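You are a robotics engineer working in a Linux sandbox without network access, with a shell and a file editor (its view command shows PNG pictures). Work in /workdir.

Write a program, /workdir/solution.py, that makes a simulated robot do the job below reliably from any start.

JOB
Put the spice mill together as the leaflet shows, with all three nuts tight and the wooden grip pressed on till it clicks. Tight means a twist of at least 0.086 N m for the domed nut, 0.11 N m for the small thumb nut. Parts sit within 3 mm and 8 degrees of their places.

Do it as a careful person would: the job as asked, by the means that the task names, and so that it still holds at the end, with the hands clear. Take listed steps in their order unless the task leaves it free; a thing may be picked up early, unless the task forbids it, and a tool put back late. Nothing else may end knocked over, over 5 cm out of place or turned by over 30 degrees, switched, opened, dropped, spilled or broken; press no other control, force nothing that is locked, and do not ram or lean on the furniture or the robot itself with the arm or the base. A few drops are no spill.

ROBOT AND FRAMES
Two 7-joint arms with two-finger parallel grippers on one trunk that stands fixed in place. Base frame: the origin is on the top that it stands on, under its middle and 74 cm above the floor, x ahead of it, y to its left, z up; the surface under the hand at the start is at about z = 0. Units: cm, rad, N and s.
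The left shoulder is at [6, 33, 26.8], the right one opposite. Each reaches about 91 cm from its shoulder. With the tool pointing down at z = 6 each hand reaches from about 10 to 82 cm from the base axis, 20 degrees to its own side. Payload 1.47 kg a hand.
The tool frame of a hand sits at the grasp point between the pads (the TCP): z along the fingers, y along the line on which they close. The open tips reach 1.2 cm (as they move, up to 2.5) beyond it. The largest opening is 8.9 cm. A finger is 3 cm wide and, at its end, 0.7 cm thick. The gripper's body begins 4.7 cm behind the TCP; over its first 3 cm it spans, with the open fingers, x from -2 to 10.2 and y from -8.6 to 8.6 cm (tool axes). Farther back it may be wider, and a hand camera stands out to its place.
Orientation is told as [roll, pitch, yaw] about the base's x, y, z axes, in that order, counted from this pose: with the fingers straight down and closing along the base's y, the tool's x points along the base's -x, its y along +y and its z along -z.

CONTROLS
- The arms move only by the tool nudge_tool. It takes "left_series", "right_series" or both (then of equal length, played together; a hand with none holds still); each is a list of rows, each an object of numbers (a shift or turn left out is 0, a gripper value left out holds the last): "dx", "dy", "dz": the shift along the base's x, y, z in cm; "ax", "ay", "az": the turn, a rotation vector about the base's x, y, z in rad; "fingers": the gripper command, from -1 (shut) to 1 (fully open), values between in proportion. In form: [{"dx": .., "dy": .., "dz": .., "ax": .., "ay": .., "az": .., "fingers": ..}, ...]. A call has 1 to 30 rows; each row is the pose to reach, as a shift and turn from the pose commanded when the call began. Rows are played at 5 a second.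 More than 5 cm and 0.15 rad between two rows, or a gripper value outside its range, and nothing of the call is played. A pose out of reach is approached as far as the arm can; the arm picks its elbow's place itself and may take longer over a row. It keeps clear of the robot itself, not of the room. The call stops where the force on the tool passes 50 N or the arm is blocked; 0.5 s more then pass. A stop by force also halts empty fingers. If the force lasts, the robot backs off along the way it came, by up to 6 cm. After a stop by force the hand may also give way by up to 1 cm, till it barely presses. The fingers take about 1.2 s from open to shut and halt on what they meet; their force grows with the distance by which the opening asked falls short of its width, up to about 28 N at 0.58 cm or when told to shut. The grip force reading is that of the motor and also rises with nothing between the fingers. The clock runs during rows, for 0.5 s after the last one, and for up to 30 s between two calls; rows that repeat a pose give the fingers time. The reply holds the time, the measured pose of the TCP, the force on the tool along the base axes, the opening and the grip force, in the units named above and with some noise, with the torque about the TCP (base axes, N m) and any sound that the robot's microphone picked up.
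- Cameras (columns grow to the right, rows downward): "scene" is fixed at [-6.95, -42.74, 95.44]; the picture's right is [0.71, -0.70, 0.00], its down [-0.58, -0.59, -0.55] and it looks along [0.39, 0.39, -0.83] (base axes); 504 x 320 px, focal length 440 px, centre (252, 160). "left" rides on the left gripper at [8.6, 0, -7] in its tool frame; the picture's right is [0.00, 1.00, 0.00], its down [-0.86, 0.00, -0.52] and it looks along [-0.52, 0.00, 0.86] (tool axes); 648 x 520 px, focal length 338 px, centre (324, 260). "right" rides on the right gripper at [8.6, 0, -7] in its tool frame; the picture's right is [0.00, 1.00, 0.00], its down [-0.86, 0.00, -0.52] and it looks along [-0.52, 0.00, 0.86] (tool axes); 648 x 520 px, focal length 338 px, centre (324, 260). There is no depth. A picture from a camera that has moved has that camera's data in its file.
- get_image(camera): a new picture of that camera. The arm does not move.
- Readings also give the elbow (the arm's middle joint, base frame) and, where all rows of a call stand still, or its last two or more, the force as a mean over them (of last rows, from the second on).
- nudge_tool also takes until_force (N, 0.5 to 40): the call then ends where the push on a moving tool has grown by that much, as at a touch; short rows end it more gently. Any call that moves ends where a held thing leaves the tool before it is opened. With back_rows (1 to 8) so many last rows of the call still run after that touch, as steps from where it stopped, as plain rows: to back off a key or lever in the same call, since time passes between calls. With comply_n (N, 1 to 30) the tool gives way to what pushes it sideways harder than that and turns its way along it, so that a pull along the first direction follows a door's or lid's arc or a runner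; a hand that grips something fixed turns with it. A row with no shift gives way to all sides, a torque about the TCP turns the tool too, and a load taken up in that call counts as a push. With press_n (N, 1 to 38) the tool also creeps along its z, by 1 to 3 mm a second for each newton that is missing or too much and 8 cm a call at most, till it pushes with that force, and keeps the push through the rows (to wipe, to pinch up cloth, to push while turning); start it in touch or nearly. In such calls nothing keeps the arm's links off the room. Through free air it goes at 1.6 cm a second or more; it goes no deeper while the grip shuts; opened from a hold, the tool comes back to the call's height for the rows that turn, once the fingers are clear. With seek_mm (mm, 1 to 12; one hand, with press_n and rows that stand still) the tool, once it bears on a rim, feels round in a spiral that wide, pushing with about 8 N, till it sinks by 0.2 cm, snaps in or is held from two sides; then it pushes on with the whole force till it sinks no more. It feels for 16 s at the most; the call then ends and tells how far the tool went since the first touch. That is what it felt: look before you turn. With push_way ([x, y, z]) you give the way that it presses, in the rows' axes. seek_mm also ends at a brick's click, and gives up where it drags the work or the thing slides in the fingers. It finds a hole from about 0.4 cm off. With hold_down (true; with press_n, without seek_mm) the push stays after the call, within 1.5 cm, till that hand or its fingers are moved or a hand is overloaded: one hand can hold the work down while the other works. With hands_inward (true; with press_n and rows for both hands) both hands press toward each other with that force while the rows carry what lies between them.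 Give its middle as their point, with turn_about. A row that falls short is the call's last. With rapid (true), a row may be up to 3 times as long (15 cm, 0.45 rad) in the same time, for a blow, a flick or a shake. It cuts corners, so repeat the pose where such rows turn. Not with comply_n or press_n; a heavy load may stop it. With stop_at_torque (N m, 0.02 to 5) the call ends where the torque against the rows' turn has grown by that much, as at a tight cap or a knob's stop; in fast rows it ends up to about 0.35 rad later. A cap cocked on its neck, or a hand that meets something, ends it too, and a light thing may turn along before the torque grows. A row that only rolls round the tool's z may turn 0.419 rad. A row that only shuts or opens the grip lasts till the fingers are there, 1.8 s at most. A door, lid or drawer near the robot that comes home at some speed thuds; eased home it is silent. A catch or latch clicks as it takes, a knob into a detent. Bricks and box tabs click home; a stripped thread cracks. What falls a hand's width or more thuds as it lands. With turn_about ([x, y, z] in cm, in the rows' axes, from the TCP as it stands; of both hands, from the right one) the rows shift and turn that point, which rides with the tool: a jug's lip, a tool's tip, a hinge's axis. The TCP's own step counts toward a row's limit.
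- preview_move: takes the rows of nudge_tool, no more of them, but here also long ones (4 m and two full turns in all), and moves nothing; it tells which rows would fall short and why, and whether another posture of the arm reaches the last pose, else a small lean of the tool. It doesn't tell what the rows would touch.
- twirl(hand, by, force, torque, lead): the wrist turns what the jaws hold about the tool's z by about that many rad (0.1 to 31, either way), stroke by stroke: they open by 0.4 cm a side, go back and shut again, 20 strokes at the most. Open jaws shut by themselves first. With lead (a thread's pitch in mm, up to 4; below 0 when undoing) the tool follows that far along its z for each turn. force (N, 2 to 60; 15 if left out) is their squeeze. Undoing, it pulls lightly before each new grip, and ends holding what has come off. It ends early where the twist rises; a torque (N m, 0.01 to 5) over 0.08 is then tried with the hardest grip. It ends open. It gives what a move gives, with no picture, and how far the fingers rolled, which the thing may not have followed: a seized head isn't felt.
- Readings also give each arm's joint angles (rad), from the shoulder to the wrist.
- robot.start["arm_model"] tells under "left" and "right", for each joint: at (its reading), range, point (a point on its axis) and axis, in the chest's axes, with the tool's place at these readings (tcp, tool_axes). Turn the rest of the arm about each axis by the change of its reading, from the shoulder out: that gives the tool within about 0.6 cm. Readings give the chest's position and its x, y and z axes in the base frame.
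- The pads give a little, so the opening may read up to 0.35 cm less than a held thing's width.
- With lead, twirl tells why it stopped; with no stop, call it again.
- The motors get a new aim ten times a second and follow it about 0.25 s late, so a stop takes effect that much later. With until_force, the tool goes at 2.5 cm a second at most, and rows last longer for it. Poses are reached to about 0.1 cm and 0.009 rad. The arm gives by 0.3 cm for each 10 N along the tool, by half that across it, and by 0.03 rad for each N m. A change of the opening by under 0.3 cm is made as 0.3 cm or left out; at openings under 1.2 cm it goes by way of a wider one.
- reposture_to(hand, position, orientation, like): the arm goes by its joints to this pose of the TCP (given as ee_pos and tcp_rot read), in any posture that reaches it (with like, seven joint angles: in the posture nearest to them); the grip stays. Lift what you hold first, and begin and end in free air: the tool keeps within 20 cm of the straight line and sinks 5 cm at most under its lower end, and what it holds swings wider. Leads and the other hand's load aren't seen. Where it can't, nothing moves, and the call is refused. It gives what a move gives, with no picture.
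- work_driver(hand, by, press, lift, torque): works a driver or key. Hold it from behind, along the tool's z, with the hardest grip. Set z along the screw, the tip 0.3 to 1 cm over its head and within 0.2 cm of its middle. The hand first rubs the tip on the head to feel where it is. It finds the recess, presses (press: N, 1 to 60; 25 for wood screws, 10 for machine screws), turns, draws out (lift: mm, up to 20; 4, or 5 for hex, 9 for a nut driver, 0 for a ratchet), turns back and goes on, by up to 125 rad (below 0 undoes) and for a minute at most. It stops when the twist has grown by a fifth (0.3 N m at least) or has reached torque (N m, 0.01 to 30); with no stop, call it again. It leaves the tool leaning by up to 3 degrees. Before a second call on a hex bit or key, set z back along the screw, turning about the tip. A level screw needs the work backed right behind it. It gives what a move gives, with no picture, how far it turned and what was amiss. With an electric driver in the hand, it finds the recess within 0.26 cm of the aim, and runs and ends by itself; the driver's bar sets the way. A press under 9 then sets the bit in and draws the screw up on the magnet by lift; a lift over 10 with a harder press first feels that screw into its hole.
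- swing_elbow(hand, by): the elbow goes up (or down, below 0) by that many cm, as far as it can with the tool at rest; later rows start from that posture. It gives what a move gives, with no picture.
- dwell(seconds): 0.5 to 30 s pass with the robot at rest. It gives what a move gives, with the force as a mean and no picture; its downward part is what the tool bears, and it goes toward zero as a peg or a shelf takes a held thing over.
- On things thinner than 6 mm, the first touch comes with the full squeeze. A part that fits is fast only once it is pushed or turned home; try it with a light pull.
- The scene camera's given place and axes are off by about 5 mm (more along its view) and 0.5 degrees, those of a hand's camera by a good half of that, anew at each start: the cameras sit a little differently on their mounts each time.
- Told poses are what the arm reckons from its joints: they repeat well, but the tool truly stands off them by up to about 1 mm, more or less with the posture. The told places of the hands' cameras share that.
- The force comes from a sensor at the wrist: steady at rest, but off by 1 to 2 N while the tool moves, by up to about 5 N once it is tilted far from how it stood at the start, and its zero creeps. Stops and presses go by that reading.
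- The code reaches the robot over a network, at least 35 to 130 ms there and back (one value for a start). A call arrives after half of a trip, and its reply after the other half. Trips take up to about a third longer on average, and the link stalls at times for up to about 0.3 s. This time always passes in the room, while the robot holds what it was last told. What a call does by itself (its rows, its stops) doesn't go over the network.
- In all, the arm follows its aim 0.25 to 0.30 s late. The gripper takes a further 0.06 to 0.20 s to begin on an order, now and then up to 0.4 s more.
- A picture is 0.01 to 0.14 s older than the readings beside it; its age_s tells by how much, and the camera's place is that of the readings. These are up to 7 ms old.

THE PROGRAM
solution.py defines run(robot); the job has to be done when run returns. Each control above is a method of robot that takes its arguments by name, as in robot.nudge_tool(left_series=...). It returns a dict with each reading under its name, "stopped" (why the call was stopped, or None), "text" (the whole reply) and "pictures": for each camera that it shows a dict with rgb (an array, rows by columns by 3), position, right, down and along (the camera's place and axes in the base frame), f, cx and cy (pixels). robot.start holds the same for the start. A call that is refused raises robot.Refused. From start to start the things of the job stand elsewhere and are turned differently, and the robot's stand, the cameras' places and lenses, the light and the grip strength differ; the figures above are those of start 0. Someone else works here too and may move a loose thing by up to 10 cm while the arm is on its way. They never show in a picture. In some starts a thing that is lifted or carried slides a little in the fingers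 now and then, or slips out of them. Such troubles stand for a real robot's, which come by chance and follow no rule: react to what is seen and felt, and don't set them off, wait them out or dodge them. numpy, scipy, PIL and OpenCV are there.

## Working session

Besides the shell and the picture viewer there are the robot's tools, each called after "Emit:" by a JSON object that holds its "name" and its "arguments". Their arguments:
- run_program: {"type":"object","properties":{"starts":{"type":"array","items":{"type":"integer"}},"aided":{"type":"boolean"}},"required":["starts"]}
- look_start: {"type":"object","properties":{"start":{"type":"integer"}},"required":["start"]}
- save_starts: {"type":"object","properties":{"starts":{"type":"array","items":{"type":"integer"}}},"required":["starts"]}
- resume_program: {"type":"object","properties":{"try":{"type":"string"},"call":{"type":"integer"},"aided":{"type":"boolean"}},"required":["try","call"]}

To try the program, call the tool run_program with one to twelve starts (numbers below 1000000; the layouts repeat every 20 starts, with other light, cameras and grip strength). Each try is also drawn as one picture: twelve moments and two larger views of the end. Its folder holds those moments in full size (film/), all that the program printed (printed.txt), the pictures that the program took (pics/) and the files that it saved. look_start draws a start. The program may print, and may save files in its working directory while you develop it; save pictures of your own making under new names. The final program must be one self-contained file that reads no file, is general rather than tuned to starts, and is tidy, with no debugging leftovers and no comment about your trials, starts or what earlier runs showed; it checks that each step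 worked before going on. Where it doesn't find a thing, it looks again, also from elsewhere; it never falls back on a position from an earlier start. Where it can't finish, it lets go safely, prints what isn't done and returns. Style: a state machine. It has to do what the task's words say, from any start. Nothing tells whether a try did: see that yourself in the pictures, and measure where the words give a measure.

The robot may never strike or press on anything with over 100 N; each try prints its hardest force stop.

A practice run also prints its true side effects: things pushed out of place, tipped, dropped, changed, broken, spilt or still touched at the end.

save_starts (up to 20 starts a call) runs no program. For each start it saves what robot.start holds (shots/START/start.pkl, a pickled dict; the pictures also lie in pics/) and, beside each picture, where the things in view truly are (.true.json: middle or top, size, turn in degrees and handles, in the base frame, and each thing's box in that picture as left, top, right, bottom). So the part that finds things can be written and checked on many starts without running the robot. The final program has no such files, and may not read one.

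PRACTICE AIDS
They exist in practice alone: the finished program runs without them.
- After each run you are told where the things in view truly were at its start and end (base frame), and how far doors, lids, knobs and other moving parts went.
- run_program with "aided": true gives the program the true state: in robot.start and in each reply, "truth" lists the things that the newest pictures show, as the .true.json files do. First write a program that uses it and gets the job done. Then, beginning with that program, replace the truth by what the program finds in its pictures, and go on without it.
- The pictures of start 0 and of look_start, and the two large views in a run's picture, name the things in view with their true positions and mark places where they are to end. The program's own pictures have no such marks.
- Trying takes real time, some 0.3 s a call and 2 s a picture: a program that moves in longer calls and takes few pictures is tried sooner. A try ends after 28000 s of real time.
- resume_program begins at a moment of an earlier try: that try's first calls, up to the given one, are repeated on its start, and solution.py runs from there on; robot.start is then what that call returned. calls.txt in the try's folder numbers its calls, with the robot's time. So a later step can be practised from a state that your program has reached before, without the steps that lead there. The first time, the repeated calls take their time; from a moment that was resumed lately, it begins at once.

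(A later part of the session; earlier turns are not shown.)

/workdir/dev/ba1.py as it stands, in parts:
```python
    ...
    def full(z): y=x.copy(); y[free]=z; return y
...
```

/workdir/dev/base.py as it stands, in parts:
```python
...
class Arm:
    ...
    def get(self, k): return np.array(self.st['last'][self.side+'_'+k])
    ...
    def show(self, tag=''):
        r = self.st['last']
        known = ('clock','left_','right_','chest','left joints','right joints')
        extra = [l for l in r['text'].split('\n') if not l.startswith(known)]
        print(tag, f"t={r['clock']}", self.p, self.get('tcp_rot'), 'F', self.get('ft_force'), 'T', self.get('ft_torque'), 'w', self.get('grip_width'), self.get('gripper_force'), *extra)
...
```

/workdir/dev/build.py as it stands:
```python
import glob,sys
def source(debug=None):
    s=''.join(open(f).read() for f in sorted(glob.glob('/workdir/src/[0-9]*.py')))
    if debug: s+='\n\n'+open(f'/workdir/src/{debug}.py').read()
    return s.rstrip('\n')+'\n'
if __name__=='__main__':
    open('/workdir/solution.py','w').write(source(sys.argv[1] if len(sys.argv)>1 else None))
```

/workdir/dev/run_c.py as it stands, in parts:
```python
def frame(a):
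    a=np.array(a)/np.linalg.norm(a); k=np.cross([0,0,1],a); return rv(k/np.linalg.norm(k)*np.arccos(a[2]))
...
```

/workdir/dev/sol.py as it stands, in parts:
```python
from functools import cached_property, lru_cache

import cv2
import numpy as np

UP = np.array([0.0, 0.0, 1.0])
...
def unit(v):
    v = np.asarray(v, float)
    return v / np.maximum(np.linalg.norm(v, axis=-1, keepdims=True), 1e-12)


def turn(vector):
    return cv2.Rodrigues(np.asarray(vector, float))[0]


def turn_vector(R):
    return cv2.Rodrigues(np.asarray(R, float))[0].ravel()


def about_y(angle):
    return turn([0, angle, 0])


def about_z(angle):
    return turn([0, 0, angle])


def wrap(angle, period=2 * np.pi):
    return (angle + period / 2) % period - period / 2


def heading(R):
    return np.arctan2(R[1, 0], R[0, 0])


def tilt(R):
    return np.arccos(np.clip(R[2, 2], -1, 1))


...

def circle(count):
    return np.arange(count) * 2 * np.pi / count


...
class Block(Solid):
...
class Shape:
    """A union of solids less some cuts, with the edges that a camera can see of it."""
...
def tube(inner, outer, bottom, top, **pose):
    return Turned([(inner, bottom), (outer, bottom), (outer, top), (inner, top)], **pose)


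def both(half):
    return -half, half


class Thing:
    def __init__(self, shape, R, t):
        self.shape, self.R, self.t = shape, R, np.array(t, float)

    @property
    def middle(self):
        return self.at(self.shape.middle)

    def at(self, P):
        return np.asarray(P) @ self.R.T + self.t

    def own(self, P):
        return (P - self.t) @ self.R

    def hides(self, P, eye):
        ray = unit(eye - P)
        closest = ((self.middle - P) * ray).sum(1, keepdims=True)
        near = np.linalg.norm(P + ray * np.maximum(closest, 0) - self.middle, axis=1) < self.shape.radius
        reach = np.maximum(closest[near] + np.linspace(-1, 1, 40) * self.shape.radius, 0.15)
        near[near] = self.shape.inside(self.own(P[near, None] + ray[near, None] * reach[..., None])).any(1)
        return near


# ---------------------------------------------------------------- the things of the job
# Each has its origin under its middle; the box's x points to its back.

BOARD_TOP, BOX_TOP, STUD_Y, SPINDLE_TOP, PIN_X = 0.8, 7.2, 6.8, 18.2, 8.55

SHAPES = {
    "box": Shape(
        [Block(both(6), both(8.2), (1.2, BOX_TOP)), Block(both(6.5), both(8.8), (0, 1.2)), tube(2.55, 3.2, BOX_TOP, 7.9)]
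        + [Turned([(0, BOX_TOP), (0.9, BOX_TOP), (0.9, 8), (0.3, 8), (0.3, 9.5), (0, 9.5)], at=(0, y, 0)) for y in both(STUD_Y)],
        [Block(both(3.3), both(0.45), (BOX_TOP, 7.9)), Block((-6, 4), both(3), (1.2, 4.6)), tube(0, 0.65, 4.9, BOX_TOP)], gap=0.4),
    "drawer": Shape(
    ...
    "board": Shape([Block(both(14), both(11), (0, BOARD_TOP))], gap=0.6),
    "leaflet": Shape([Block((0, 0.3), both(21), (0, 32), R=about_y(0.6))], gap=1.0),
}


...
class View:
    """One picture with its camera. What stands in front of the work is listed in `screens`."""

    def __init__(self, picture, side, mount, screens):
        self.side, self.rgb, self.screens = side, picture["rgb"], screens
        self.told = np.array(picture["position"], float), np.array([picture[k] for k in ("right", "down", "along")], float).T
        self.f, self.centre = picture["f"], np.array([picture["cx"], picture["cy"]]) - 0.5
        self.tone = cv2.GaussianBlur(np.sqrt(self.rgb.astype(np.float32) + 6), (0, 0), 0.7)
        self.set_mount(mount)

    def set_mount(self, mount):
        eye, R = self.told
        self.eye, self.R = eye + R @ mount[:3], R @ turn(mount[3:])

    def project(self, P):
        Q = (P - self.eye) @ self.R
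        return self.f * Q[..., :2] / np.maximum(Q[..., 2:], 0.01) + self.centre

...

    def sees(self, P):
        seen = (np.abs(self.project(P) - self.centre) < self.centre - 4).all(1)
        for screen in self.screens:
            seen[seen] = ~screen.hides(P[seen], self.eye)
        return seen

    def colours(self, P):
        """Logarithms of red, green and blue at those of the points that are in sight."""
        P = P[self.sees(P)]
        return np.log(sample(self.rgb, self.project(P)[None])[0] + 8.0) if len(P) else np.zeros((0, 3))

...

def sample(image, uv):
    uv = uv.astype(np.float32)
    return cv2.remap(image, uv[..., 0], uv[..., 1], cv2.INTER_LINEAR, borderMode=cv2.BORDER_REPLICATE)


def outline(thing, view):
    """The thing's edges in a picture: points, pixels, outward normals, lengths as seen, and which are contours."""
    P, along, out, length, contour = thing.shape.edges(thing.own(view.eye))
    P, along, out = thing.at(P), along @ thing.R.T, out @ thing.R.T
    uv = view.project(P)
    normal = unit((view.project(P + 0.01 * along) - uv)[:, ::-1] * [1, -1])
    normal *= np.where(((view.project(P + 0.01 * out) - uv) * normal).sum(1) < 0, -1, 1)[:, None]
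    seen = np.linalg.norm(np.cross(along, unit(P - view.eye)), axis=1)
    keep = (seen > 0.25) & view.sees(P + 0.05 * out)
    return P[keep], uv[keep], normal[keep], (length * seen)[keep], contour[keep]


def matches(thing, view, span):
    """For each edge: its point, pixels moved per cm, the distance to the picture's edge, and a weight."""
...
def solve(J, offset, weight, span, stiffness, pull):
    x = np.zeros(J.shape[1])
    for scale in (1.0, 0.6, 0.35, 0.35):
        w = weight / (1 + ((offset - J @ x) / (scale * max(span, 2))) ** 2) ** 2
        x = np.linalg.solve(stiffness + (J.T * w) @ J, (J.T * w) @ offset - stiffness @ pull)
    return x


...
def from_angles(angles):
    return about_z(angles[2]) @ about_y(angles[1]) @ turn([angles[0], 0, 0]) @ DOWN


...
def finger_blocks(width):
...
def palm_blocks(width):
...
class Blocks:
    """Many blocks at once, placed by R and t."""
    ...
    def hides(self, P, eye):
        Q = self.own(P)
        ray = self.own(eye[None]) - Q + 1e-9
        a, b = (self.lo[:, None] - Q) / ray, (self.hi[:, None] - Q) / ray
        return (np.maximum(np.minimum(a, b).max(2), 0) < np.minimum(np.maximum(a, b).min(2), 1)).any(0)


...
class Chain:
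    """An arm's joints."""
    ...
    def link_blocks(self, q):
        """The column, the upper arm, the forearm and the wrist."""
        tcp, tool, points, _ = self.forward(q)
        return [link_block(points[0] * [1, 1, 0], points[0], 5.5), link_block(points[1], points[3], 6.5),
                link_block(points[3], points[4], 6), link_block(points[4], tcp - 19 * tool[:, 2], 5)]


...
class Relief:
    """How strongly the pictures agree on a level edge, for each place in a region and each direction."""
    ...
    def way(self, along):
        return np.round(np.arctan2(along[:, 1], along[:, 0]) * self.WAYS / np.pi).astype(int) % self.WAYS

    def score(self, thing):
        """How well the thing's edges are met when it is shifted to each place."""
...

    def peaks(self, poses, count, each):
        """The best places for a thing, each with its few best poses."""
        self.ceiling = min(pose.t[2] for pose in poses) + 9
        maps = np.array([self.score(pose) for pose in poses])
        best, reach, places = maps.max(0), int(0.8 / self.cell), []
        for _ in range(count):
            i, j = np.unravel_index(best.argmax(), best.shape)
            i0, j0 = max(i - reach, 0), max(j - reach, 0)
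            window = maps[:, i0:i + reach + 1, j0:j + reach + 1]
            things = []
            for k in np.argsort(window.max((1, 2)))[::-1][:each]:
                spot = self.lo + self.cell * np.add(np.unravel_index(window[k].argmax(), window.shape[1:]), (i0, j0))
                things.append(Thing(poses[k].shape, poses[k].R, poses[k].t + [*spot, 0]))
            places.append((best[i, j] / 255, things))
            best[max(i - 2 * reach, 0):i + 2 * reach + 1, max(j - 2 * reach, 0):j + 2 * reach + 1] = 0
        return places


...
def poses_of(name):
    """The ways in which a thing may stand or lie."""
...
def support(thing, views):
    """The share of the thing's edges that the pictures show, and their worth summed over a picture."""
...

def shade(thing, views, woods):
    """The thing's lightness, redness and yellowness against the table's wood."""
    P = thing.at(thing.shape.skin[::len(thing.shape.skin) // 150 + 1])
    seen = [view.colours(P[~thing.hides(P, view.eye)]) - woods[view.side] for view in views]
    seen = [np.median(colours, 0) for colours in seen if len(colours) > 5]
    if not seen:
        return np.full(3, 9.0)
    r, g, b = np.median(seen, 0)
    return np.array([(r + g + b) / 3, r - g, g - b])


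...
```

```bash
cd /workdir && cat dev/run_d.py | head -70; ls runs/017_start0 runs/019_start3; python -c "
import pickle
s=pickle.load(open('shots/0/start.pkl','rb')); print(s.keys()); print(s['text'][:1500])"
```

```text
def run(robot):
    st,L,Rr=setup(robot)
    try:
        A=Rr
        A.move(A.p+[-0.6,-0.1,0],hold=1); truth(A,'crank grip','iron crank')
        p=A.p
        A.move(p+[0,0,-2.8],step=0.4,until_force=3); A.show('grip'); truth(A,'crank grip','iron crank')
        for f in (8,):
            A.move(p+[0,0,-2.8],step=0.3,until_force=f); A.show('grip'); truth(A,'crank grip','iron crank')
        A.grip(3.8); A.move(A.p-A.R[:,2]*4); t=T(A,'crank grip')[0]; print(t)
        top=np.array([*t['centre'][:2],t['foot_top_z'][1]])
        goto(A,top+[0,0,9],down(np.pi/2)); A.grip(0); fine(A,top+[0,0,tip(0)+0.7],down(np.pi/2))
        for f in (3,10,16,22,28,34,40):
            A.move(A.p+[0,0,-2.5],step=0.2,until_force=f); A.show('press'); truth(A,'crank grip','iron crank','mill box')
            if 'click' in st['last']['text']: print(st['last']); break
        A.move(A.p+[0,0,6]); truth(A,'crank grip','iron crank','mill box','domed')
    finally:
        save(st)
runs/017_start0:
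calls.txt
film
film.png
log.pkl
pics
printed.txt
solution.py

runs/019_start3:
calls.txt
film
film.png
log.pkl
pics
printed.txt
solution.py
dict_keys(['stopped', 'text', 'clock', 'left_ee_pos', 'left_tcp_rot', 'left_ft_force', 'left_ft_torque', 'left_grip_width', 'left_gripper_force', 'left_joint angles', 'left_elbow', 'right_ee_pos', 'right_tcp_rot', 'right_ft_force', 'right_ft_torque', 'right_grip_width', 'right_gripper_force', 'right_joint angles', 'right_elbow', 'chest position', 'chest axes', 'pictures', 'arm_model'])
clock: 0.0
left_ee_pos: [37.38, 11.67, 30.29]
left_tcp_rot: [-0.001, -0.002, -0.002]
left_ft_force: [0.0, 0.0, 0.0]
left_ft_torque: [0.0, 0.0, 0.0]
left_grip_width: 8.87
left_gripper_force: 0.1
left_joint angles: [1.049, -0.37, -0.382, 2.166, -0.138, 1.321, -2.419]
left_elbow: [4.71, 39.21, 55.9]
right_ee_pos: [37.98, -26.42, 33.2]
right_tcp_rot: [0.0, 0.0, 0.0]
right_ft_force: [0.0, 0.0, 0.0]
right_ft_torque: [0.0, 0.0, 0.0]
right_grip_width: 8.87
right_gripper_force: 0.0
right_joint angles: [1.278, -0.782, -0.716, 2.194, -0.48, 1.588, -2.426]
right_elbow: [4.1, -51.11, 50.39]
chest position: [0.01, -0.0, 26.79]
chest axes: [[1.0, -0.0002, 0.0], [0.0002, 1.0, 0.0], [0.0, 0.0, 1.0]]
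```

```bash
cd /workdir && python - <<'E'
import re
p='src/20_parts.py'; s=open(p).read()
s=s.replace('''    "leaflet": Shape([Block((0, 0.3), both(21), (0, 32), R=about_y(0.6))], gap=1.0),
}
''','''    "holder": Shape([tube(0.7, 1.54, 0, 3)]),
    "rails": Shape([Block(both(1.9), (s * 3.17, s * 3.83), (0, 0.85)) for s in both(1)]),
    "peg": Shape([tube(0, 0.8, -1, 0), tube(0, 0.28, 0, 0.7)]),
    "leaflet": Shape([Block((0, 0.3), both(21), (0, 32), R=about_y(0.6))], gap=1.0),
}

# What stands on each of the two boards, and the parts that are kept on it.
FITTINGS = [{"holder": (9, -7.2, BOARD_TOP)}, {"rails": (10, 2.5, BOARD_TOP), "peg": (-10, 7.5, 1.8)}]
KEPT_ON = {"spindle": "holder", "washer": "peg"}

# The small features that show how a nearly round part is turned, with the angle after which they repeat.
KEYS = {
    "spindle": (Shape([Block(both(0.4), both(0.4), (11.25, 12.15))], gap=0.12), np.pi / 2),
    "ring": (Shape([Block((s * 2.4, s * 3.1), both(0.28), (0, 0.65)) for s in both(1)], gap=0.12), np.pi),
}
ROUND = ("cone", "thumb nut", "cover", "collar", "washer", "domed nut", "grip")

# From the largest part to the least: the length of edge that it shows, then its lightness, redness and yellowness.
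LOOKS = {
    "hopper": (38, (-1.2, -0.7), (0.35, 0.85), (-0.3, -0.1)),
    "drawer": (21, (-0.5, 0.1), (-0.15, 0.05), (-0.05, 0.25)),
    "cover": (13, (-0.4, 0.4), (-0.3, -0.1), (-0.38, -0.17)),
    "crank": (15, (-1.2, -0.3), (-0.4, 0), (-0.36, -0.15)),
    "spindle": (9, (-0.8, 0.4), (-0.4, -0.05), (-0.38, -0.1)),
    "washer": (3.5, (-0.5, 0.8), (-0.4, -0.1), (-0.4, -0.1)),
    "ring": (9, (-0.6, 0), (-0.4, -0.12), (-0.33, -0.1)),
    "cone": (5, (-0.6, 0), (-0.4, -0.12), (-0.36, -0.15)),
    "collar": (6, (-1.6, -0.5), (-0.3, 0.05), (-0.33, 0.03)),
    "domed nut": (5.5, (-1, -0.1), (-0.15, 0.2), (0.1, 0.8)),
    "thumb nut": (3.5, (-0.9, 0.5), (-0.25, 0.25), (-0.1, 0.8)),
    "grip": (2.5, (-0.2, 0.3), (-0.15, 0.03), (-0.05, 0.2)),
}
NAMES = {kind: ["left thumb nut", "right thumb nut"] if kind == "thumb nut" else [kind] for kind in LOOKS}
KIND = {name: kind for kind, names in NAMES.items() for name in names}
''')
open(p,'w').write(s)

p='src/10_shapes.py'; s=open(p).read()
s=s.replace('''from functools import cached_property, lru_cache

import cv2
import numpy as np
''','''from dataclasses import dataclass
from enum import Enum, auto
from functools import cached_property, lru_cache
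from itertools import product

import cv2
import numpy as np
from scipy.linalg import block_diag
''')
s=s.replace('''def circle(count):''','''def angle_between(A, B):
    return np.linalg.norm(turn_vector(A @ B.T))


def distance(a, b):
    return np.linalg.norm(np.subtract(a, b))


def circle(count):''')
s=s.replace('''    def at(self, P):
        return np.asarray(P) @ self.R.T + self.t

    def own(self, P):
        return (P - self.t) @ self.R
''','''    @property
    def skin(self):
        return self.at(self.shape.skin)

    def dots(self, count):
        return self.at(self.shape.skin[::len(self.shape.skin) // count + 1])

    def at(self, P):
        return np.asarray(P) @ self.R.T + self.t

    def own(self, P):
        return (P - self.t) @ self.R

    def moved(self, shift=(0, 0, 0), R=np.eye(3)):
        """The thing turned about its middle and shifted."""
        return Thing(self.shape, R @ self.R, self.middle + shift - R @ self.R @ self.shape.middle)

    def placed(self, R, t):
        """The thing, so far given in a frame that stands at R and t, in the base frame."""
        return Thing(self.shape, R @ self.R, R @ self.t + t)

    def within(self, R, t):
        return Thing(self.shape, R.T @ self.R, (self.t - t) @ R)
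''')
open(p,'w').write(s)

p='src/30_vision.py'; s=open(p).read()
s=s.replace('''    """One picture with its camera. What stands in front of the work is listed in `screens`."""

    def __init__(self, picture, side, mount, screens):
        self.side, self.rgb, self.screens = side, picture["rgb"], screens
''','''    """One picture with its camera, and the robot's body and the known things that may be in the way."""

    def __init__(self, picture, side, mount, body, things):
        self.side, self.rgb, self.body, self.things = side, picture["rgb"], body, things
''')
s=s.replace('''        self.eye, self.R = eye + R @ mount[:3], R @ turn(mount[3:])
''','''        self.mount, self.eye, self.R = mount, eye + R @ mount[:3], R @ turn(mount[3:])
''')
s=s.replace('''    def sees(self, P):
        seen = (np.abs(self.project(P) - self.centre) < self.centre - 4).all(1)
        for screen in self.screens:
            seen[seen] = ~screen.hides(P[seen], self.eye)
        return seen

    def colours(self, P):
        """Logarithms of red, green and blue at those of the points that are in sight."""
        P = P[self.sees(P)]
''','''    def sees(self, P, shape=None):
        seen = (np.abs(self.project(P) - self.centre) < self.centre - 4).all(1)
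        seen[seen] = in_sight(P[seen], self.eye, self.body, self.things, shape)
        return seen

    def colours(self, P, shape=None):
        """Logarithms of red, green and blue at those of the points that are in sight."""
        P = P[self.sees(P, shape)]
''')
s=s.replace('''def sample(image, uv):''','''def in_sight(P, eye, body, things, shape):
    """Which points, lying on the given shape, are hidden neither by the robot nor by other things."""
    seen = np.ones(len(P), bool)
    for screen in [*body, *(thing for thing in things.values() if thing.shape is not shape)]:
        if seen.any():
            seen[seen] = ~screen.hides(P[seen], eye)
    return seen


def sample(image, uv):''')
s=s.replace("view.sees(P + 0.05 * out)","view.sees(P + 0.05 * out, thing.shape)")
i=s.index('FREE = ')
s=s[:i]+'''# Ties hold a fit to where it began: one over the variances of its shift and its turn.
FREE = np.diag([0.5, 0.5, 0.5, 1, 1, 1]) ** 2
LEVEL = np.diag([0.5, 0.5, 300, 3000, 3000, 1]) ** 2
STANDING = np.diag([1, 1, 30, 50, 50, 300]) ** 2
UNKNOWN_MOUNT = np.diag([3, 3, 3, 200, 200, 200]) ** 2
KNOWN_MOUNT = np.diag([10, 10, 10, 400, 400, 400]) ** 2


def adjust(things, ties, views, spans, mount_tie=None):
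    """Moves things onto their edges in the pictures. With a tie for the cameras' mounts, these give way too."""
    sides = sorted({view.side for view in views}) if mount_tie is not None else []
    stiffness, first = block_diag(*ties, *[mount_tie] * len(sides)), things
    drift = np.zeros((len(sides), 6))
    for span in spans:
        rows = []
        for view, (i, thing) in product(views, enumerate(things)):
            M = matches(thing, view, span)
            P, gain, J = M[:, :3], M[:, 3:6], np.zeros((len(M), len(things) + len(sides), 6))
            J[:, i] = np.c_[gain, np.cross(P - thing.middle, gain)]
            if sides:
                J[:, len(things) + sides.index(view.side)] = -np.c_[gain @ view.R, np.cross(P - view.eye, gain) @ view.R]
            rows.append(np.c_[J.reshape(len(M), len(stiffness)), M[:, 6:]])
        A = np.vstack(rows)
        pull = [np.r_[a.middle - b.middle, turn_vector(a.R @ b.R.T)] for a, b in zip(things, first)]
        x = solve(A[:, :-2], A[:, -2], A[:, -1], span, stiffness, np.concatenate([*pull, *drift])).reshape(-1, 6)
        things = [thing.moved(step[:3], turn(step[3:])) for thing, step in zip(things, x)]
        drift += x[len(things):]
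        for view in views if sides else []:
            view.set_mount(view.mount + x[len(things) + sides.index(view.side)])
    return things


def refine(thing, views, spans=(5, 3, 2, 1.5), tie=FREE):
    return adjust([thing], [tie], views, spans)[0]


'''
open(p,'w').write(s)

p='src/50_search.py'; s=open(p).read()
s=s.replace('''    def peaks(self, poses, count, each):
        """The best places for a thing, each with its few best poses."""
        self.ceiling = min(pose.t[2] for pose in poses) + 9
        maps = np.array([self.score(pose) for pose in poses])
        best, reach, places = maps.max(0), int(0.8 / self.cell), []
        for _ in range(count):
            i, j = np.unravel_index(best.argmax(), best.shape)
            i0, j0 = max(i - reach, 0), max(j - reach, 0)
            window = maps[:, i0:i + reach + 1, j0:j + reach + 1]
            things = []
            for k in np.argsort(window.max((1, 2)))[::-1][:each]:
                spot = self.lo + self.cell * np.add(np.unravel_index(window[k].argmax(), window.shape[1:]), (i0, j0))
                things.append(Thing(poses[k].shape, poses[k].R, poses[k].t + [*spot, 0]))
            places.append((best[i, j] / 255, things))
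            best[max(i - 2 * reach, 0):i + 2 * reach + 1, max(j - 2 * reach, 0):j + 2 * reach + 1] = 0
        return places
''','''    def peaks(self, poses, count, each, taken=()):
        """A thing's few best poses at each of the best places that are not taken."""
        self.ceiling = min(pose.t[2] for pose in poses) + 9
        maps = np.zeros((len(poses), *self.size), np.uint8)
        for k, pose in enumerate(poses):
            maps[k] = self.score(pose)
        best, reach, things = maps.max(0), int(0.8 / self.cell), []
        for thing in taken:
            cells = np.round((thing.skin[:, :2] - self.lo) / self.cell).astype(np.int32)
            cv2.fillConvexPoly(best, cv2.convexHull(cells[:, ::-1].copy()), 0)
        for _ in range(count):
            i, j = np.unravel_index(best.argmax(), best.shape)
            i0, j0 = max(i - reach, 0), max(j - reach, 0)
            window = maps[:, i0:i + reach + 1, j0:j + reach + 1]
            for k in np.argsort(window.max((1, 2)))[::-1][:each]:
                spot = self.lo + self.cell * np.add(np.unravel_index(window[k].argmax(), window.shape[1:]), (i0, j0))
                things.append(poses[k].moved([*spot, 0]))
            best[max(i - 2 * reach, 0):i + 2 * reach + 1, max(j - 2 * reach, 0):j + 2 * reach + 1] = 0
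        return things
''')
i=s.index('def shade(')
s=s[:i]+'''def best_of(things, views):
    return max(things, key=lambda thing: support(thing, views)[1])


def tint(colours, wood):
    """Lightness, redness and yellowness against the table's wood."""
    return (colours - wood) @ np.array([[1 / 3, 1, 0], [1 / 3, -1, 1], [1 / 3, 0, -1]])


def shade(thing, views, woods):
    P = thing.dots(150)
    seen = [tint(view.colours(P[~thing.hides(P, view.eye)], thing.shape), woods[view.side]) for view in views]
    seen = [np.median(tints, 0) for tints in seen if len(tints) > 5]
    return np.median(seen, 0) if seen else np.full(3, 9.0)


def wood_colour(views):
    P = np.stack(np.meshgrid(np.linspace(5, 50, 30), np.linspace(-55, 55, 60), [0]), -1).reshape(-1, 3)
    colours = np.vstack([view.colours(P) for view in views])
    warmth = colours[:, 0] - colours[:, 2]
    low, high = np.percentile(warmth, [50, 85])
    return np.median(colours[(warmth > low) & (warmth < high)], 0)


def keyed(kind, thing, views):
    """The part turned about its axis to where the pictures show its tabs or its square."""
    key, period = KEYS[kind]
    angles = np.arange(-0.5, 0.5, 0.05 / period) * period
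    seen = best_of([Thing(key, thing.R @ about_z(a), thing.t) for a in angles], views)
    return Thing(thing.shape, seen.R, thing.t)


'''
open(p,'w').write(s)
E
cat > src/60_bench.py <<'E'
# ---------------------------------------------------------------- what stands where

TABLE = np.array([(-4, -66), (68, 66)])


class Ground:
    """The height of whatever stands within some radius of each place."""
    CORNER, SIZE = np.array([-15, -85]), np.array([100, 170])

    def __init__(self, things):
        self.points, self.maps = np.vstack([np.zeros((1, 3)), *(thing.skin for thing in things)]), {}

    def cells(self, P, cell):
        return tuple((np.clip(P[:, :2] - self.CORNER, 0, self.SIZE) / cell + 0.5).astype(int).T)

    def height(self, P, radius):
        cell = max(0.1, radius / 5)
        if radius not in self.maps:
            grid = np.zeros((self.SIZE / cell).astype(int) + 2, np.float32)
            np.maximum.at(grid, self.cells(self.points, cell), self.points[:, 2].astype(np.float32))
            span = 2 * round(radius / cell) + 1
            self.maps[radius] = cv2.dilate(grid, cv2.getStructuringElement(cv2.MORPH_ELLIPSE, (span, span)))
        return self.maps[radius][self.cells(P, cell)]

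    def gap(self, P, radius):
        return (P[:, 2] - self.height(P, radius)).min()


class Bench:
    def __init__(self):
        self.things, self.boards, self.fitted, self.woods, self.mistaken = {}, [], [], {}, []

    @property
    def box(self):
        return self.things["box"]

    def ground(self, *without):
        return Ground([*self.boards, *(thing for name, thing in self.things.items() if name not in without)])

    def move_box(self, box):
        for name in self.fitted:
            self.things[name] = self.things[name].within(self.box.R, self.box.t).placed(box.R, box.t)
        self.things["box"] = box

    def find_fixtures(self, views):
        """Finds the box, the boards, the leaflet and the napkin, and with them how the cameras are mounted."""
        self.woods = {side: wood_colour([view for view in views if view.side == side]) for side in ("left", "right")}
        relief = Relief(views, *TABLE, 0.4)
        box, = relief.peaks(poses_of("box"), 1, 1)
        boards = [board for board in relief.peaks(poses_of("board"), 40, 1, [box]) if shade(board, views, self.woods)[2] < -0.2]
        boards = boards[:1] + [board for board in boards if distance(board.t, boards[0].t) > 22][:1]
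        if len(boards) < 2:
            return False
        box, *self.boards = adjust([box, *boards], [LEVEL] * 3, views, (8, 6, 4, 3, 2, 1.5), UNKNOWN_MOUNT)
        leaflets = relief.peaks(poses_of("leaflet"), 4, 1, [box, *self.boards])
        self.things["box"] = self.front_forward(box, views)
        self.things["leaflet"] = best_of([refine(leaflet, views, tie=LEVEL) for leaflet in leaflets], views)
        self.find_fittings(views)
        self.find_napkin(views)
        return support(box, views)[0] > 0.4

    def front_forward(self, box, views):
        """The box with the side that bears the yellow label as its front."""
        def label(box):
            P = box.at([(-6.05, y, z) for y in np.linspace(-2, 2, 9) for z in (5.7, 6.0, 6.3)])
            facing = [view for view in views if unit(view.eye - P[0]) @ box.R[:, 0] < -0.17]
            seen = [tint(view.colours(P, box.shape), self.woods[view.side]) for view in facing]
            seen = [np.percentile(tints[:, 0] + tints[:, 2], 70) for tints in seen if len(tints) > 15]
            return np.median(seen) if seen else -0.6

        return max(box, box.moved(R=about_z(np.pi)), key=label)

    def find_fittings(self, views):
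        def choices(board, fittings):
            for R in (board.R, board.R @ about_z(np.pi)):
                things = {name: Thing(SHAPES[name], R, board.t + R @ place) for name, place in fittings.items()}
                yield sum(support(thing, views)[1] for thing in things.values()), things

        ways = [[max(choices(*pair), key=lambda choice: choice[0]) for pair in zip(boards, FITTINGS)]
                for boards in (self.boards, self.boards[::-1])]
        for _, things in max(ways, key=lambda way: way[0][0] + way[1][0]):
            self.things.update(things)

    def find_napkin(self, views):
        x, y = np.meshgrid(*(np.arange(*ends) for ends in TABLE.T), indexing="ij")
        P, votes = np.c_[x.ravel(), y.ravel(), np.ones(x.size)], np.zeros(x.size)
        for view in views:
            tints = tint(view.colours(P), self.woods[view.side])
            votes[view.sees(P)] += np.where((tints[:, 2] > 0.3) & (tints[:, 0] > -0.4), 1, -1)
        _, labels, stats, _ = cv2.connectedComponentsWithStats((votes > 0).reshape(x.shape).astype(np.uint8))
        for k in np.flatnonzero(stats[1:, cv2.CC_STAT_AREA] > 30) + 1:
            middle, size, angle = cv2.minAreaRect(P[labels.ravel() == k, :2].astype(np.float32))
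            block = Block(both(size[0] / 2 + 1), both(size[1] / 2 + 1), (0, 7.5))
            self.things[f"napkin {k}"] = Thing(Shape([block], gap=5), about_z(np.radians(angle)), [*middle, 0])

    def merit(self, kind, thing, views, ground):
        """About 1 for a part that is really there: by its edges, its colour and how it rests."""
        usual, *ranges = LOOKS[kind]
        lo, hi = np.array(ranges).T
        colour = shade(thing, views, self.woods)
        off_colour = (((colour - np.clip(colour, lo, hi)) / (0.4, 0.15, 0.15)) ** 2).sum()
        P = thing.dots(300)
        gaps = P[:, 2] - ground.height(P, 0.2)
        unsteady = max(gaps.min() - 0.3, 0) + (0 if kind in KEPT_ON else 2 * np.mean(gaps < -0.35))
        return support(thing, views)[1] / usual - min(off_colour, 2) - unsteady

    def candidates(self, kind, relief, count, each, guesses=()):
        """Where a part of this kind may be, with its merit, the best first."""
        ground, found = self.ground(), []
        taken = [thing for name, thing in self.things.items() if name not in ("rails", "peg")]
        taken += [thing for thing in self.mistaken if thing.shape is SHAPES[kind]]
        for thing in [*guesses, *relief.peaks(poses_of(kind), count, each, taken)]:
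            views = [view for view in relief.views if view.sees(thing.dots(20), thing.shape).any()]
            if views:
                thing = refine(thing, views, (4, 3, 2, 1.5), STANDING if kind == "spindle" and thing.R[2, 2] > 0.9 else FREE)
                found.append((self.merit(kind, thing, views, ground), thing))
        return sorted(found, key=lambda pair: -pair[0])

    def find_parts(self, kinds, relief):
        """Enters the parts of these kinds that are not yet known and that the pictures show."""
        for kind in kinds:
            missing = [name for name in NAMES[kind] if name not in self.things]
            if not missing:
                continue
            keeper = self.things.get(KEPT_ON.get(kind))
            found = self.candidates(kind, relief, 14, 3, [Thing(SHAPES[kind], keeper.R, keeper.t)] if keeper else [])
            for name in missing:
                if found and found[0][0] > 0.25:
                    self.things[name] = found[0][1]
                    found = [pair for pair in found if distance(pair[1].middle, self.things[name].middle) > 1.8]


E
cat > dev/lib.py <<'E'
import sys,time,pickle,json,glob; sys.path.insert(0,'/workdir/dev')
import build
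exec(compile(build.source(),'/workdir/dev/sol.py','exec')); open('/workdir/dev/sol.py','w').write(build.source())
from data import survey as survey_data
from mont import mont
np.set_printoptions(precision=2,suppress=True,linewidth=200)
cv2.setNumThreads(1)
TRUE={'spice mill box':'box','spice drawer':'drawer','mill spindle':'spindle','cone burr':'cone','ring burr':'ring','red hopper':'hopper','hopper cover':'cover','spacer collar':'collar','iron crank':'crank','crank washer':'washer','small thumb nut':'thumb nut','domed nut':'domed nut','wooden crank grip':'grip','spice mill leaflet':'leaflet','burr board':'board','crank board':'board'}
def overlay(view,things,size=360,margin=1.25,dots=True,focus=None):
    if not isinstance(things,list): things=[things]
    uv=view.project(focus if isinstance(focus,np.ndarray) else (focus or things[0]).skin)
    c=(uv.min(0)+uv.max(0))/2; s=size/((uv.max(0)-uv.min(0)).max()*margin)
    M=np.array([[-s,0,size/2+s*c[0]],[0,-s,size/2+s*c[1]]])
    im=cv2.warpAffine(view.rgb,M,(size,size),flags=cv2.INTER_CUBIC)[:,:,::-1].copy()
    if dots:
        for th in things:
            P,uv,n,l,co=outline(th,view)
            for p,e in zip(uv@M[:,:2].T+M[:,2],co):
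                cv2.circle(im,tuple(np.round(p*16).astype(int)),14,(0,255,0) if e else (255,0,255),-1,cv2.LINE_AA,4)
    return im
def loadpic(f):
    p=json.load(open(f[:-4]+'.json')); p['rgb']=cv2.imread(f)[:,:,::-1].copy(); return p
S0=pickle.load(open('/workdir/shots/0/start.pkl','rb'))
CH={s:Chain(S0,s) for s in('left','right')}
def screens(l,side):
    out=[]
    for s in CH:
        R=from_angles(l[s+'_tcp_rot']); p=np.array(l[s+'_ee_pos']); w=l[s+'_grip_width']
        fb=finger_blocks(w); pb=palm_blocks(w); lb=CH[s].link_blocks(np.array(l[s+'_joint angles']))
        if s==side: out+=[Blocks(fb+pb[-4:],R,p,0.05),Blocks(lb[:2])]
        else: out+=[Blocks(fb+pb,R,p),Blocks(lb)]
    return out
def err(tr,kind,th):
    t=min((t for t in tr if TRUE.get(t['name'])==kind),key=lambda t:np.linalg.norm(np.array(t['centre'][:2])-th.middle[:2]))
    return np.linalg.norm(np.array(t['centre'])-th.middle),t['tilt']
E
cat > dev/t_bench.py <<'E'
from lib import *
for s in map(int,sys.argv[1:]):
    log,tr=survey_data(s); b=Bench(); t0=time.process_time()
    vs=[View(e['pic'],e['side'],np.zeros(6),screens(e['last'],e['side']),b.things) for e in log]
    ok=b.find_fixtures(vs); t1=time.process_time()
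    tb=[t for t in tr if t['name']=='spice mill box'][0]; tl=[t for t in tr if 'leaflet' in t['name']][0]
    print(s,ok,'box',round(err(tr,'box',b.box)[0],2),round(np.degrees(wrap(heading(b.box.R)-np.radians(tb['yaw']+90)))),'leaf',(b.things['leaflet'].t-tl['centre'])[:2],[(n,t.t[:2].round(0).tolist(),t.shape.solids[0].hi[:2].round(0).tolist()) for n,t in b.things.items() if 'nap' in n],[t['centre'] for t in tr if t['name'] not in TRUE],flush=True)
    b.find_parts(LOOKS,Relief(vs,*TABLE,0.25)); out=[]
    for n,k in KIND.items():
        if n not in b.things: out.append(n+' MISSING'); continue
        e,tt=err(tr,k,b.things[n]); th=b.things.pop(n); m=b.merit(k,th,vs,b.ground()); b.things[n]=th
        out.append(f"{k[:5]} {m:.1f}"+(f" ERR{e:.1f}" if e>.6 else '')+(f" T{tt:.0f}/{np.degrees(tilt(th.R)):.0f}" if abs(tt-np.degrees(tilt(th.R)))>15 else ''))
    print('    ',round(t1-t0,1),round(time.process_time()-t1,1),'; '.join(out),flush=True)
    pickle.dump(({n:(t.R,t.t) for n,t in b.things.items()},[(t.R,t.t) for t in b.boards]),open(f'/tmp/bench{s}.pkl','wb'))
E
export OMP_NUM_THREADS=1 OPENBLAS_NUM_THREADS=1; (python dev/t_bench.py 0 1 2 3 4 5 6 7 8 9 > /tmp/a.txt 2>&1 & python dev/t_bench.py 10 11 12 13 14 15 16 17 18 19 > /tmp/b.txt 2>&1; wait); cat /tmp/a.txt /tmp/b.txt
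```

```text
Still running in the background as job /tmp/bash_jobs.1000/9f419b66f7e2 (pid 3661).
```

```bash
cat /tmp/a.txt /tmp/b.txt; free -m; top -bn1 | head -12
```

```text
0 True box 0.09 0 leaf [-9.28  0.03] [('napkin 1', [61.0, 46.0], [10.0, 7.0])] [[59.1, 47.2, 2.1]]
     4.8 66.0 hoppe 0.9; drawe 0.8; cover 1.1; crank 0.8; spind 0.7 ERR10.3 T0/87; washe 1.2; ring 0.8; cone 0.4 T0/144; colla 1.3; domed 0.9 ERR0.7; thumb 1.3; thumb 1.3; grip 1.0
1 True box 0.22 0 leaf [-9.5   0.33] [('napkin 4', [64.0, 56.0], [6.0, 4.0])] [[59.1, 57.2, 2.1]]
     4.2 69.2 hoppe 1.0; drawe 1.0; cover 1.0; crank 0.6; spind 0.6 ERR10.2 T0/91; washe 1.1; ring 0.9; cone 0.5 ERR37.7; collar MISSING; domed 0.8; thumb 1.0; thumb 0.5; grip 0.6
2 True box 0.1 0 leaf [-9.45  0.56] [('napkin 4', [64.0, 56.0], [6.0, 4.0])] [[59.1, 57.2, 2.1]]
     4.1 65.2 hoppe 0.9; drawe 1.0; cover 1.0; crank 1.0; spind 0.7 ERR11.6 T0/90; washe 1.1; ring 1.0; cone 1.3; colla 0.6; domed 0.9; thumb 1.1; thumb 1.0 ERR0.6 T0/22; grip 0.4 ERR0.9 T88/66
3 True box 0.06 0 leaf [-9.29  0.39] [] [[59.1, 57.2, 2.1]]
     4.2 65.3 hoppe 0.8; drawe 1.1; cover 1.1; crank 0.8; spind 0.6 ERR9.8 T0/89; washe 1.1 T0/16; ring 1.0; cone MISSING; colla 0.8; domed 0.9; thumb 1.0; thumb 0.9; grip 1.3
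4 True box 0.11 0 leaf [-9.29  0.6 ] [('napkin 5', [64.0, 53.0], [6.0, 4.0])] [[59.1, 52.2, 2.1]]
     4.0 61.1 hoppe 0.9; drawe 1.0; cover 1.0; crank 1.1; spind 0.9 ERR9.8 T0/89; washe 1.1 ERR14.6; ring 1.1; cone 1.4; collar MISSING; domed 0.8; thumb 1.2; thumb 1.0; grip 0.4 T57/16
5 True box 0.08 0 leaf [-9.25 -0.12] [('napkin 2', [59.0, 46.0], [10.0, 6.0])] [[59.1, 47.2, 2.1]]
     4.3 63.9 hoppe 0.9; drawe 0.9; cover 1.2; crank 0.9; spind 0.7 ERR9.3 T0/93; washe 1.3; ring 1.1; cone 1.0; colla 1.3; domed 1.1; thumb 1.0; thumb 0.8; grip 1.0
6 True box 0.09 0 leaf [-9.49  0.57] [] [[59.1, 57.2, 2.1]]
     4.3 61.4 hoppe 1.0; drawe 1.1; cover 0.9; crank 1.0; spind 0.6 ERR10.5 T0/91; washe 1.2; ring 0.9; cone 0.6 T0/133; colla 1.0; domed 0.9; thumb 1.1; thumb 1.0; grip 1.2
7 True box 0.16 0 leaf [-9.35  0.01] [('napkin 1', [61.0, 45.0], [10.0, 5.0])] [[59.1, 47.2, 2.1]]
     4.2 69.1 hoppe 0.9; drawe 1.0; cover 1.2; crank 1.0 ERR1.6 T0/177; spind 1.0 ERR11.0 T0/89; washe 1.1 T0/18; ring 1.3; cone 0.6 ERR0.6 T0/144; colla 0.5; domed 1.0; thumb 1.4; thumb 1.1; grip 1.1
8 True box 0.08 0 leaf [-9.37  0.34] [('napkin 6', [58.0, 47.0], [4.0, 8.0])] [[54.1, 47.2, 2.1]]
10 True box 0.15 0 leaf [-9.49  0.42] [('napkin 1', [56.0, 45.0], [10.0, 5.0])] [[54.1, 47.2, 2.1]]
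     5.0 75.6 hoppe 0.9; drawe 0.9; cover 1.1; crank 1.1 ERR1.6 T0/177; spind 0.7 ERR9.9 T0/90; washe 1.2; ring 1.2; cone 0.4 ERR36.3; colla 0.3 ERR47.6 T0/78; domed 0.8; thumb 1.1; thumb 1.1; grip 1.0
11 True box 0.09 0 leaf [-9.4   0.54] [('napkin 1', [56.0, 52.0], [10.0, 7.0])] [[54.1, 52.2, 2.1]]
     4.4 72.3 hoppe 0.9; drawe 0.8; cover 1.1; crank 1.0; spind 0.6 ERR9.6 T0/90; washe 0.9; ring 1.1; cone 1.3; colla 0.9; domed 1.1; thumb 1.2; thumb 1.0; grip 1.1
12 True box 0.25 -1 leaf [-9.4   0.75] [('napkin 3', [57.0, 54.0], [5.0, 9.0])] [[54.1, 52.2, 2.1]]
     4.4 68.7 hoppe 0.9; drawe 0.8; cover 1.0; crank 1.0; spind 0.6 ERR11.1 T0/89; washe 0.9; ring 0.9; cone 1.3; colla 1.1 T0/177; domed 1.2; thumb 1.1; thumb 0.8; grip 0.8 T143/22
13 True box 0.15 1 leaf [-9.31  0.21] [('napkin 3', [61.0, 48.0], [6.0, 6.0])] [[59.1, 47.2, 2.1]]
     4.4 58.3 hoppe 0.9; drawe 1.0; cover 1.1; crank 1.0; spind 0.6 ERR10.2 T0/90; washe 1.2; ring 1.2; cone 0.7 T0/19; colla 0.8; domed 1.0; thumb 1.0; thumb 0.9; grip 0.8
14 True box 0.12 0 leaf [-9.17  0.1 ] [('napkin 1', [60.0, 46.0], [9.0, 6.0])] [[59.1, 47.2, 2.1]]
     4.2 58.7 hoppe 0.8; drawe 0.8; cover 1.1; crank 1.2; spind 0.6 ERR10.9 T0/88; washe 0.8; ring 1.1; cone 0.5 ERR0.7 T0/144; colla 1.0; domed 1.2; thumb 1.1; thumb 1.1; grip 0.9
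15 True box 0.05 0 leaf [-9.3   0.64] [('napkin 1', [59.0, 54.0], [7.0, 4.0])] [[59.1, 57.2, 2.1]]
     4.3 60.2 hoppe 0.7; drawe 1.1; cover 0.9; crank 0.7; spind 0.6 ERR11.6 T0/87; washe 1.1; ring 0.9; cone 1.4; colla 1.2; domed 0.8; thumb 1.1; right thumb nut MISSING; grip 0.8
16 True box 0.08 0 leaf [-9.5  -0.34] [('napkin 3', [56.0, 55.0], [5.0, 9.0])] [[54.1, 52.2, 2.1]]
     4.6 73.8 hoppe 1.0; drawe 0.9; cover 1.0; crank 0.8; spind 0.7 ERR11.1 T0/88; washe 0.9; ring 1.2; cone 1.2; colla 1.0 T0/175; domed 1.1; thumb 0.8; thumb 0.7 T0/15; grip 0.8
17 True box 0.13 0 leaf [-9.17  0.02] [] [[59.1, 47.2, 2.1]]
     4.7 63.8 hoppe 1.0; drawe 0.9; cover 1.0; crank 1.0; spind 0.8 ERR10.4 T0/89; washe 1.1; ring 1.3; cone 1.4; colla 0.7; domed 1.0; thumb 0.9; thumb 0.7; grip 0.7
18 True box 0.12 -1 leaf [-9.35 -0.4 ] [('napkin 2', [61.0, 32.0], [6.0, 6.0])] [[59.1, 27.2, 2.1]]
               total        used        free      shared  buff/cache   available
Mem:            3984         737        3069          13         399        3247
Swap:              0           0           0
top - 11:41:21 up 10:57,  0 users,  load average: 2.08, 1.79, 1.11
Tasks: 85 total, 3 running, 82 sleep, 0 d-sleep, 0 stopped, 0 zombie
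%Cpu(s): 97.6 us,  2.4 sy,  0.0 ni,  0.0 id,  0.0 wa,  0.0 hi,  0.0 si,  0.0 st 
MiB Mem :   3984.7 total,   3067.4 free,    738.1 used,    400.2 buff/cache     
MiB Swap:      0.0 total,      0.0 free,      0.0 used.   3246.7 avail Mem 

  PID USER      PR  NI    VIRT    RES    SHR S  %CPU  %MEM     TIME+ COMMAND
 3668 agent     20   0  559688 264448  46560 R  98.0   6.5   9:36.51 python3.13
 3669 agent     20   0  563752 268516  46568 R  98.0   6.6   9:34.73 python3.13
    1 root      10 -10   65888  13568   9928 S   0.0   0.3   1:46.71 process_a+
    2 root      20   0       0      0      0 S   0.0   0.0   0:00.00 kthreadd
    3 root      20   0       0      0      0 S   0.0   0.0   0:00.00 pool_work+
```

```bash
cd /workdir && pkill -f t_bench; cat > dev/t_prof.py <<'E'
from lib import *
import cProfile,pstats
for s in (3,0,17):
    log,tr=survey_data(s); b=Bench()
    vs=[View(e['pic'],e['side'],np.zeros(6),screens(e['last'],e['side']),b.things) for e in log]
    b.find_fixtures(vs)
    for kind in KEPT_ON:
        k=b.things[KEPT_ON[kind]]; t=refine(Thing(SHAPES[kind],k.R,k.t),vs,(3,2,1.5),STANDING); print(kind,t.t-k.t,tilt(t.R),support(t,vs),shade(t,vs,b.woods))
    n=[t for t in tr if 'napk' in t['name']][0]; c=np.array(n['centre'])
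    for d in ([0,0,0],[-4,-5,-1],[2,6,-1],[-10,0,-2]):
        print(d,[tint(v.colours((c+d)[None]),b.woods[v.side])[0].round(2).tolist() for v in vs if v.sees((c+d)[None])[0]])
pr=cProfile.Profile(); pr.enable(); b.find_parts(['hopper','crank','ring','cone','collar'],Relief(vs,*TABLE,0.25)); pr.disable()
pstats.Stats(pr).sort_stats('cumtime').print_stats(22)
E
export OMP_NUM_THREADS=1 OPENBLAS_NUM_THREADS=1; python dev/t_prof.py | cut -c1-220
```

```text
spindle [-0.04 -0.08  0.02] 0.005891297200541416 (np.float64(0.587371276087952), np.float64(3.8441440949010985)) [-0.16 -0.33 -0.24]
washer [-0.03 -0.03  0.01] 0.002589169125929445 (np.float64(0.7036695609617535), np.float64(3.9199584191667185)) [ 0.37 -0.24 -0.3 ]
[0, 0, 0] []
[-4, -5, -1] [[-0.99, 0.17, 1.04], [-0.38, 0.05, 0.77]]
[2, 6, -1] []
[-10, 0, -2] [[-0.04, 0.01, 0.03]]
spindle [-0.05  0.03  0.01] 0.005561132856423647 (np.float64(0.5470396455054155), np.float64(3.506554731580402)) [ 0.02 -0.34 -0.25]
washer [-0.11  0.03  0.02] 0.004716153469306842 (np.float64(0.6224490687850882), np.float64(3.100095257693575)) [ 0.52 -0.3  -0.39]
[0, 0, 0] []
[-4, -5, -1] []
[2, 6, -1] []
[-10, 0, -2] [[0.07, -0.03, -0.0], [-0.13, 0.02, 0.02], [-0.19, 0.0, 0.11]]
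spindle [-0.04 -0.    0.02] 0.003962079830813718 (np.float64(0.6516282685188151), np.float64(5.014070094396612)) [-0.16 -0.28 -0.25]
washer [-0.05 -0.05  0.02] 0.002296495715046867 (np.float64(0.628322627670326), np.float64(2.8160855232276014)) [ 0.35 -0.25 -0.34]
[0, 0, 0] [[-1.15, 0.17, 1.38], [-0.0, -0.1, 0.84], [-0.95, 0.17, 1.19]]
[-4, -5, -1] [[-0.19, -0.0, 0.64], [-0.28, -0.03, 0.83], [-0.74, 0.16, 1.02], [-0.33, 0.01, 0.76], [-0.19, 0.02, 0.91]]
[2, 6, -1] [[-0.06, -0.07, 0.22]]
[-10, 0, -2] [[0.2, -0.05, -0.04], [-0.24, 0.04, 0.07], [0.02, 0.05, 0.04]]
         8773928 function calls in 30.729 seconds

   Ordered by: cumulative time
   List reduced from 214 to 22 due to restriction <22>

   ncalls  tottime  percall  cumtime  percall filename:lineno(function)
        1    0.000    0.000   30.729   30.729 /workdir/dev/sol.py:864(find_parts)
        5    0.006    0.001   30.727    6.145 /workdir/dev/sol.py:852(candidates)
     6305    0.318    0.000   18.500    0.003 /workdir/dev/sol.py:382(outline)
      210    0.001    0.000   17.164    0.082 /workdir/dev/sol.py:453(refine)
      210    0.106    0.001   17.163    0.082 /workdir/dev/sol.py:429(adjust)
     5044    0.668    0.000   16.315    0.003 /workdir/dev/sol.py:394(matches)
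    10122    0.120    0.000   14.894    0.001 /workdir/dev/sol.py:347(sees)
    10122    0.502    0.000   14.616    0.001 /workdir/dev/sol.py:368(in_sight)
    70319    0.272    0.000    9.761    0.000 /workdir/dev/sol.py:188(inside)
    63066    2.098    0.000    9.628    0.000 /workdir/dev/sol.py:245(hides)
   243227    2.427    0.000    9.455    0.000 /workdir/dev/sol.py:78(inside)
   676196    6.846    0.000    6.846    0.000 {method 'reduce' of 'numpy.ufunc' objects}
      210    0.007    0.000    6.383    0.030 /workdir/dev/sol.py:841(merit)
     7253    0.968    0.000    6.280    0.001 /workdir/dev/sol.py:196(edges)
        5    0.071    0.014    5.951    1.190 /workdir/dev/sol.py:641(peaks)
      948    1.882    0.002    5.841    0.006 /workdir/dev/sol.py:629(score)
    35442    1.290    0.000    5.145    0.000 /workdir/dev/sol.py:527(hides)
   128955    1.466    0.000    3.919    0.000 /workdir/dev/sol.py:142(holds)
      210    0.084    0.000    3.873    0.018 /workdir/dev/sol.py:697(support)
   114272    2.437    0.000    3.109    0.000 /workdir/dev/sol.py:103(holds)
    60672    1.481    0.000    2.847    0.000 /workdir/dev/sol.py:605(layer)
   139245    0.061    0.000    2.641    0.000 {method 'all' of 'numpy.ndarray' objects}
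```

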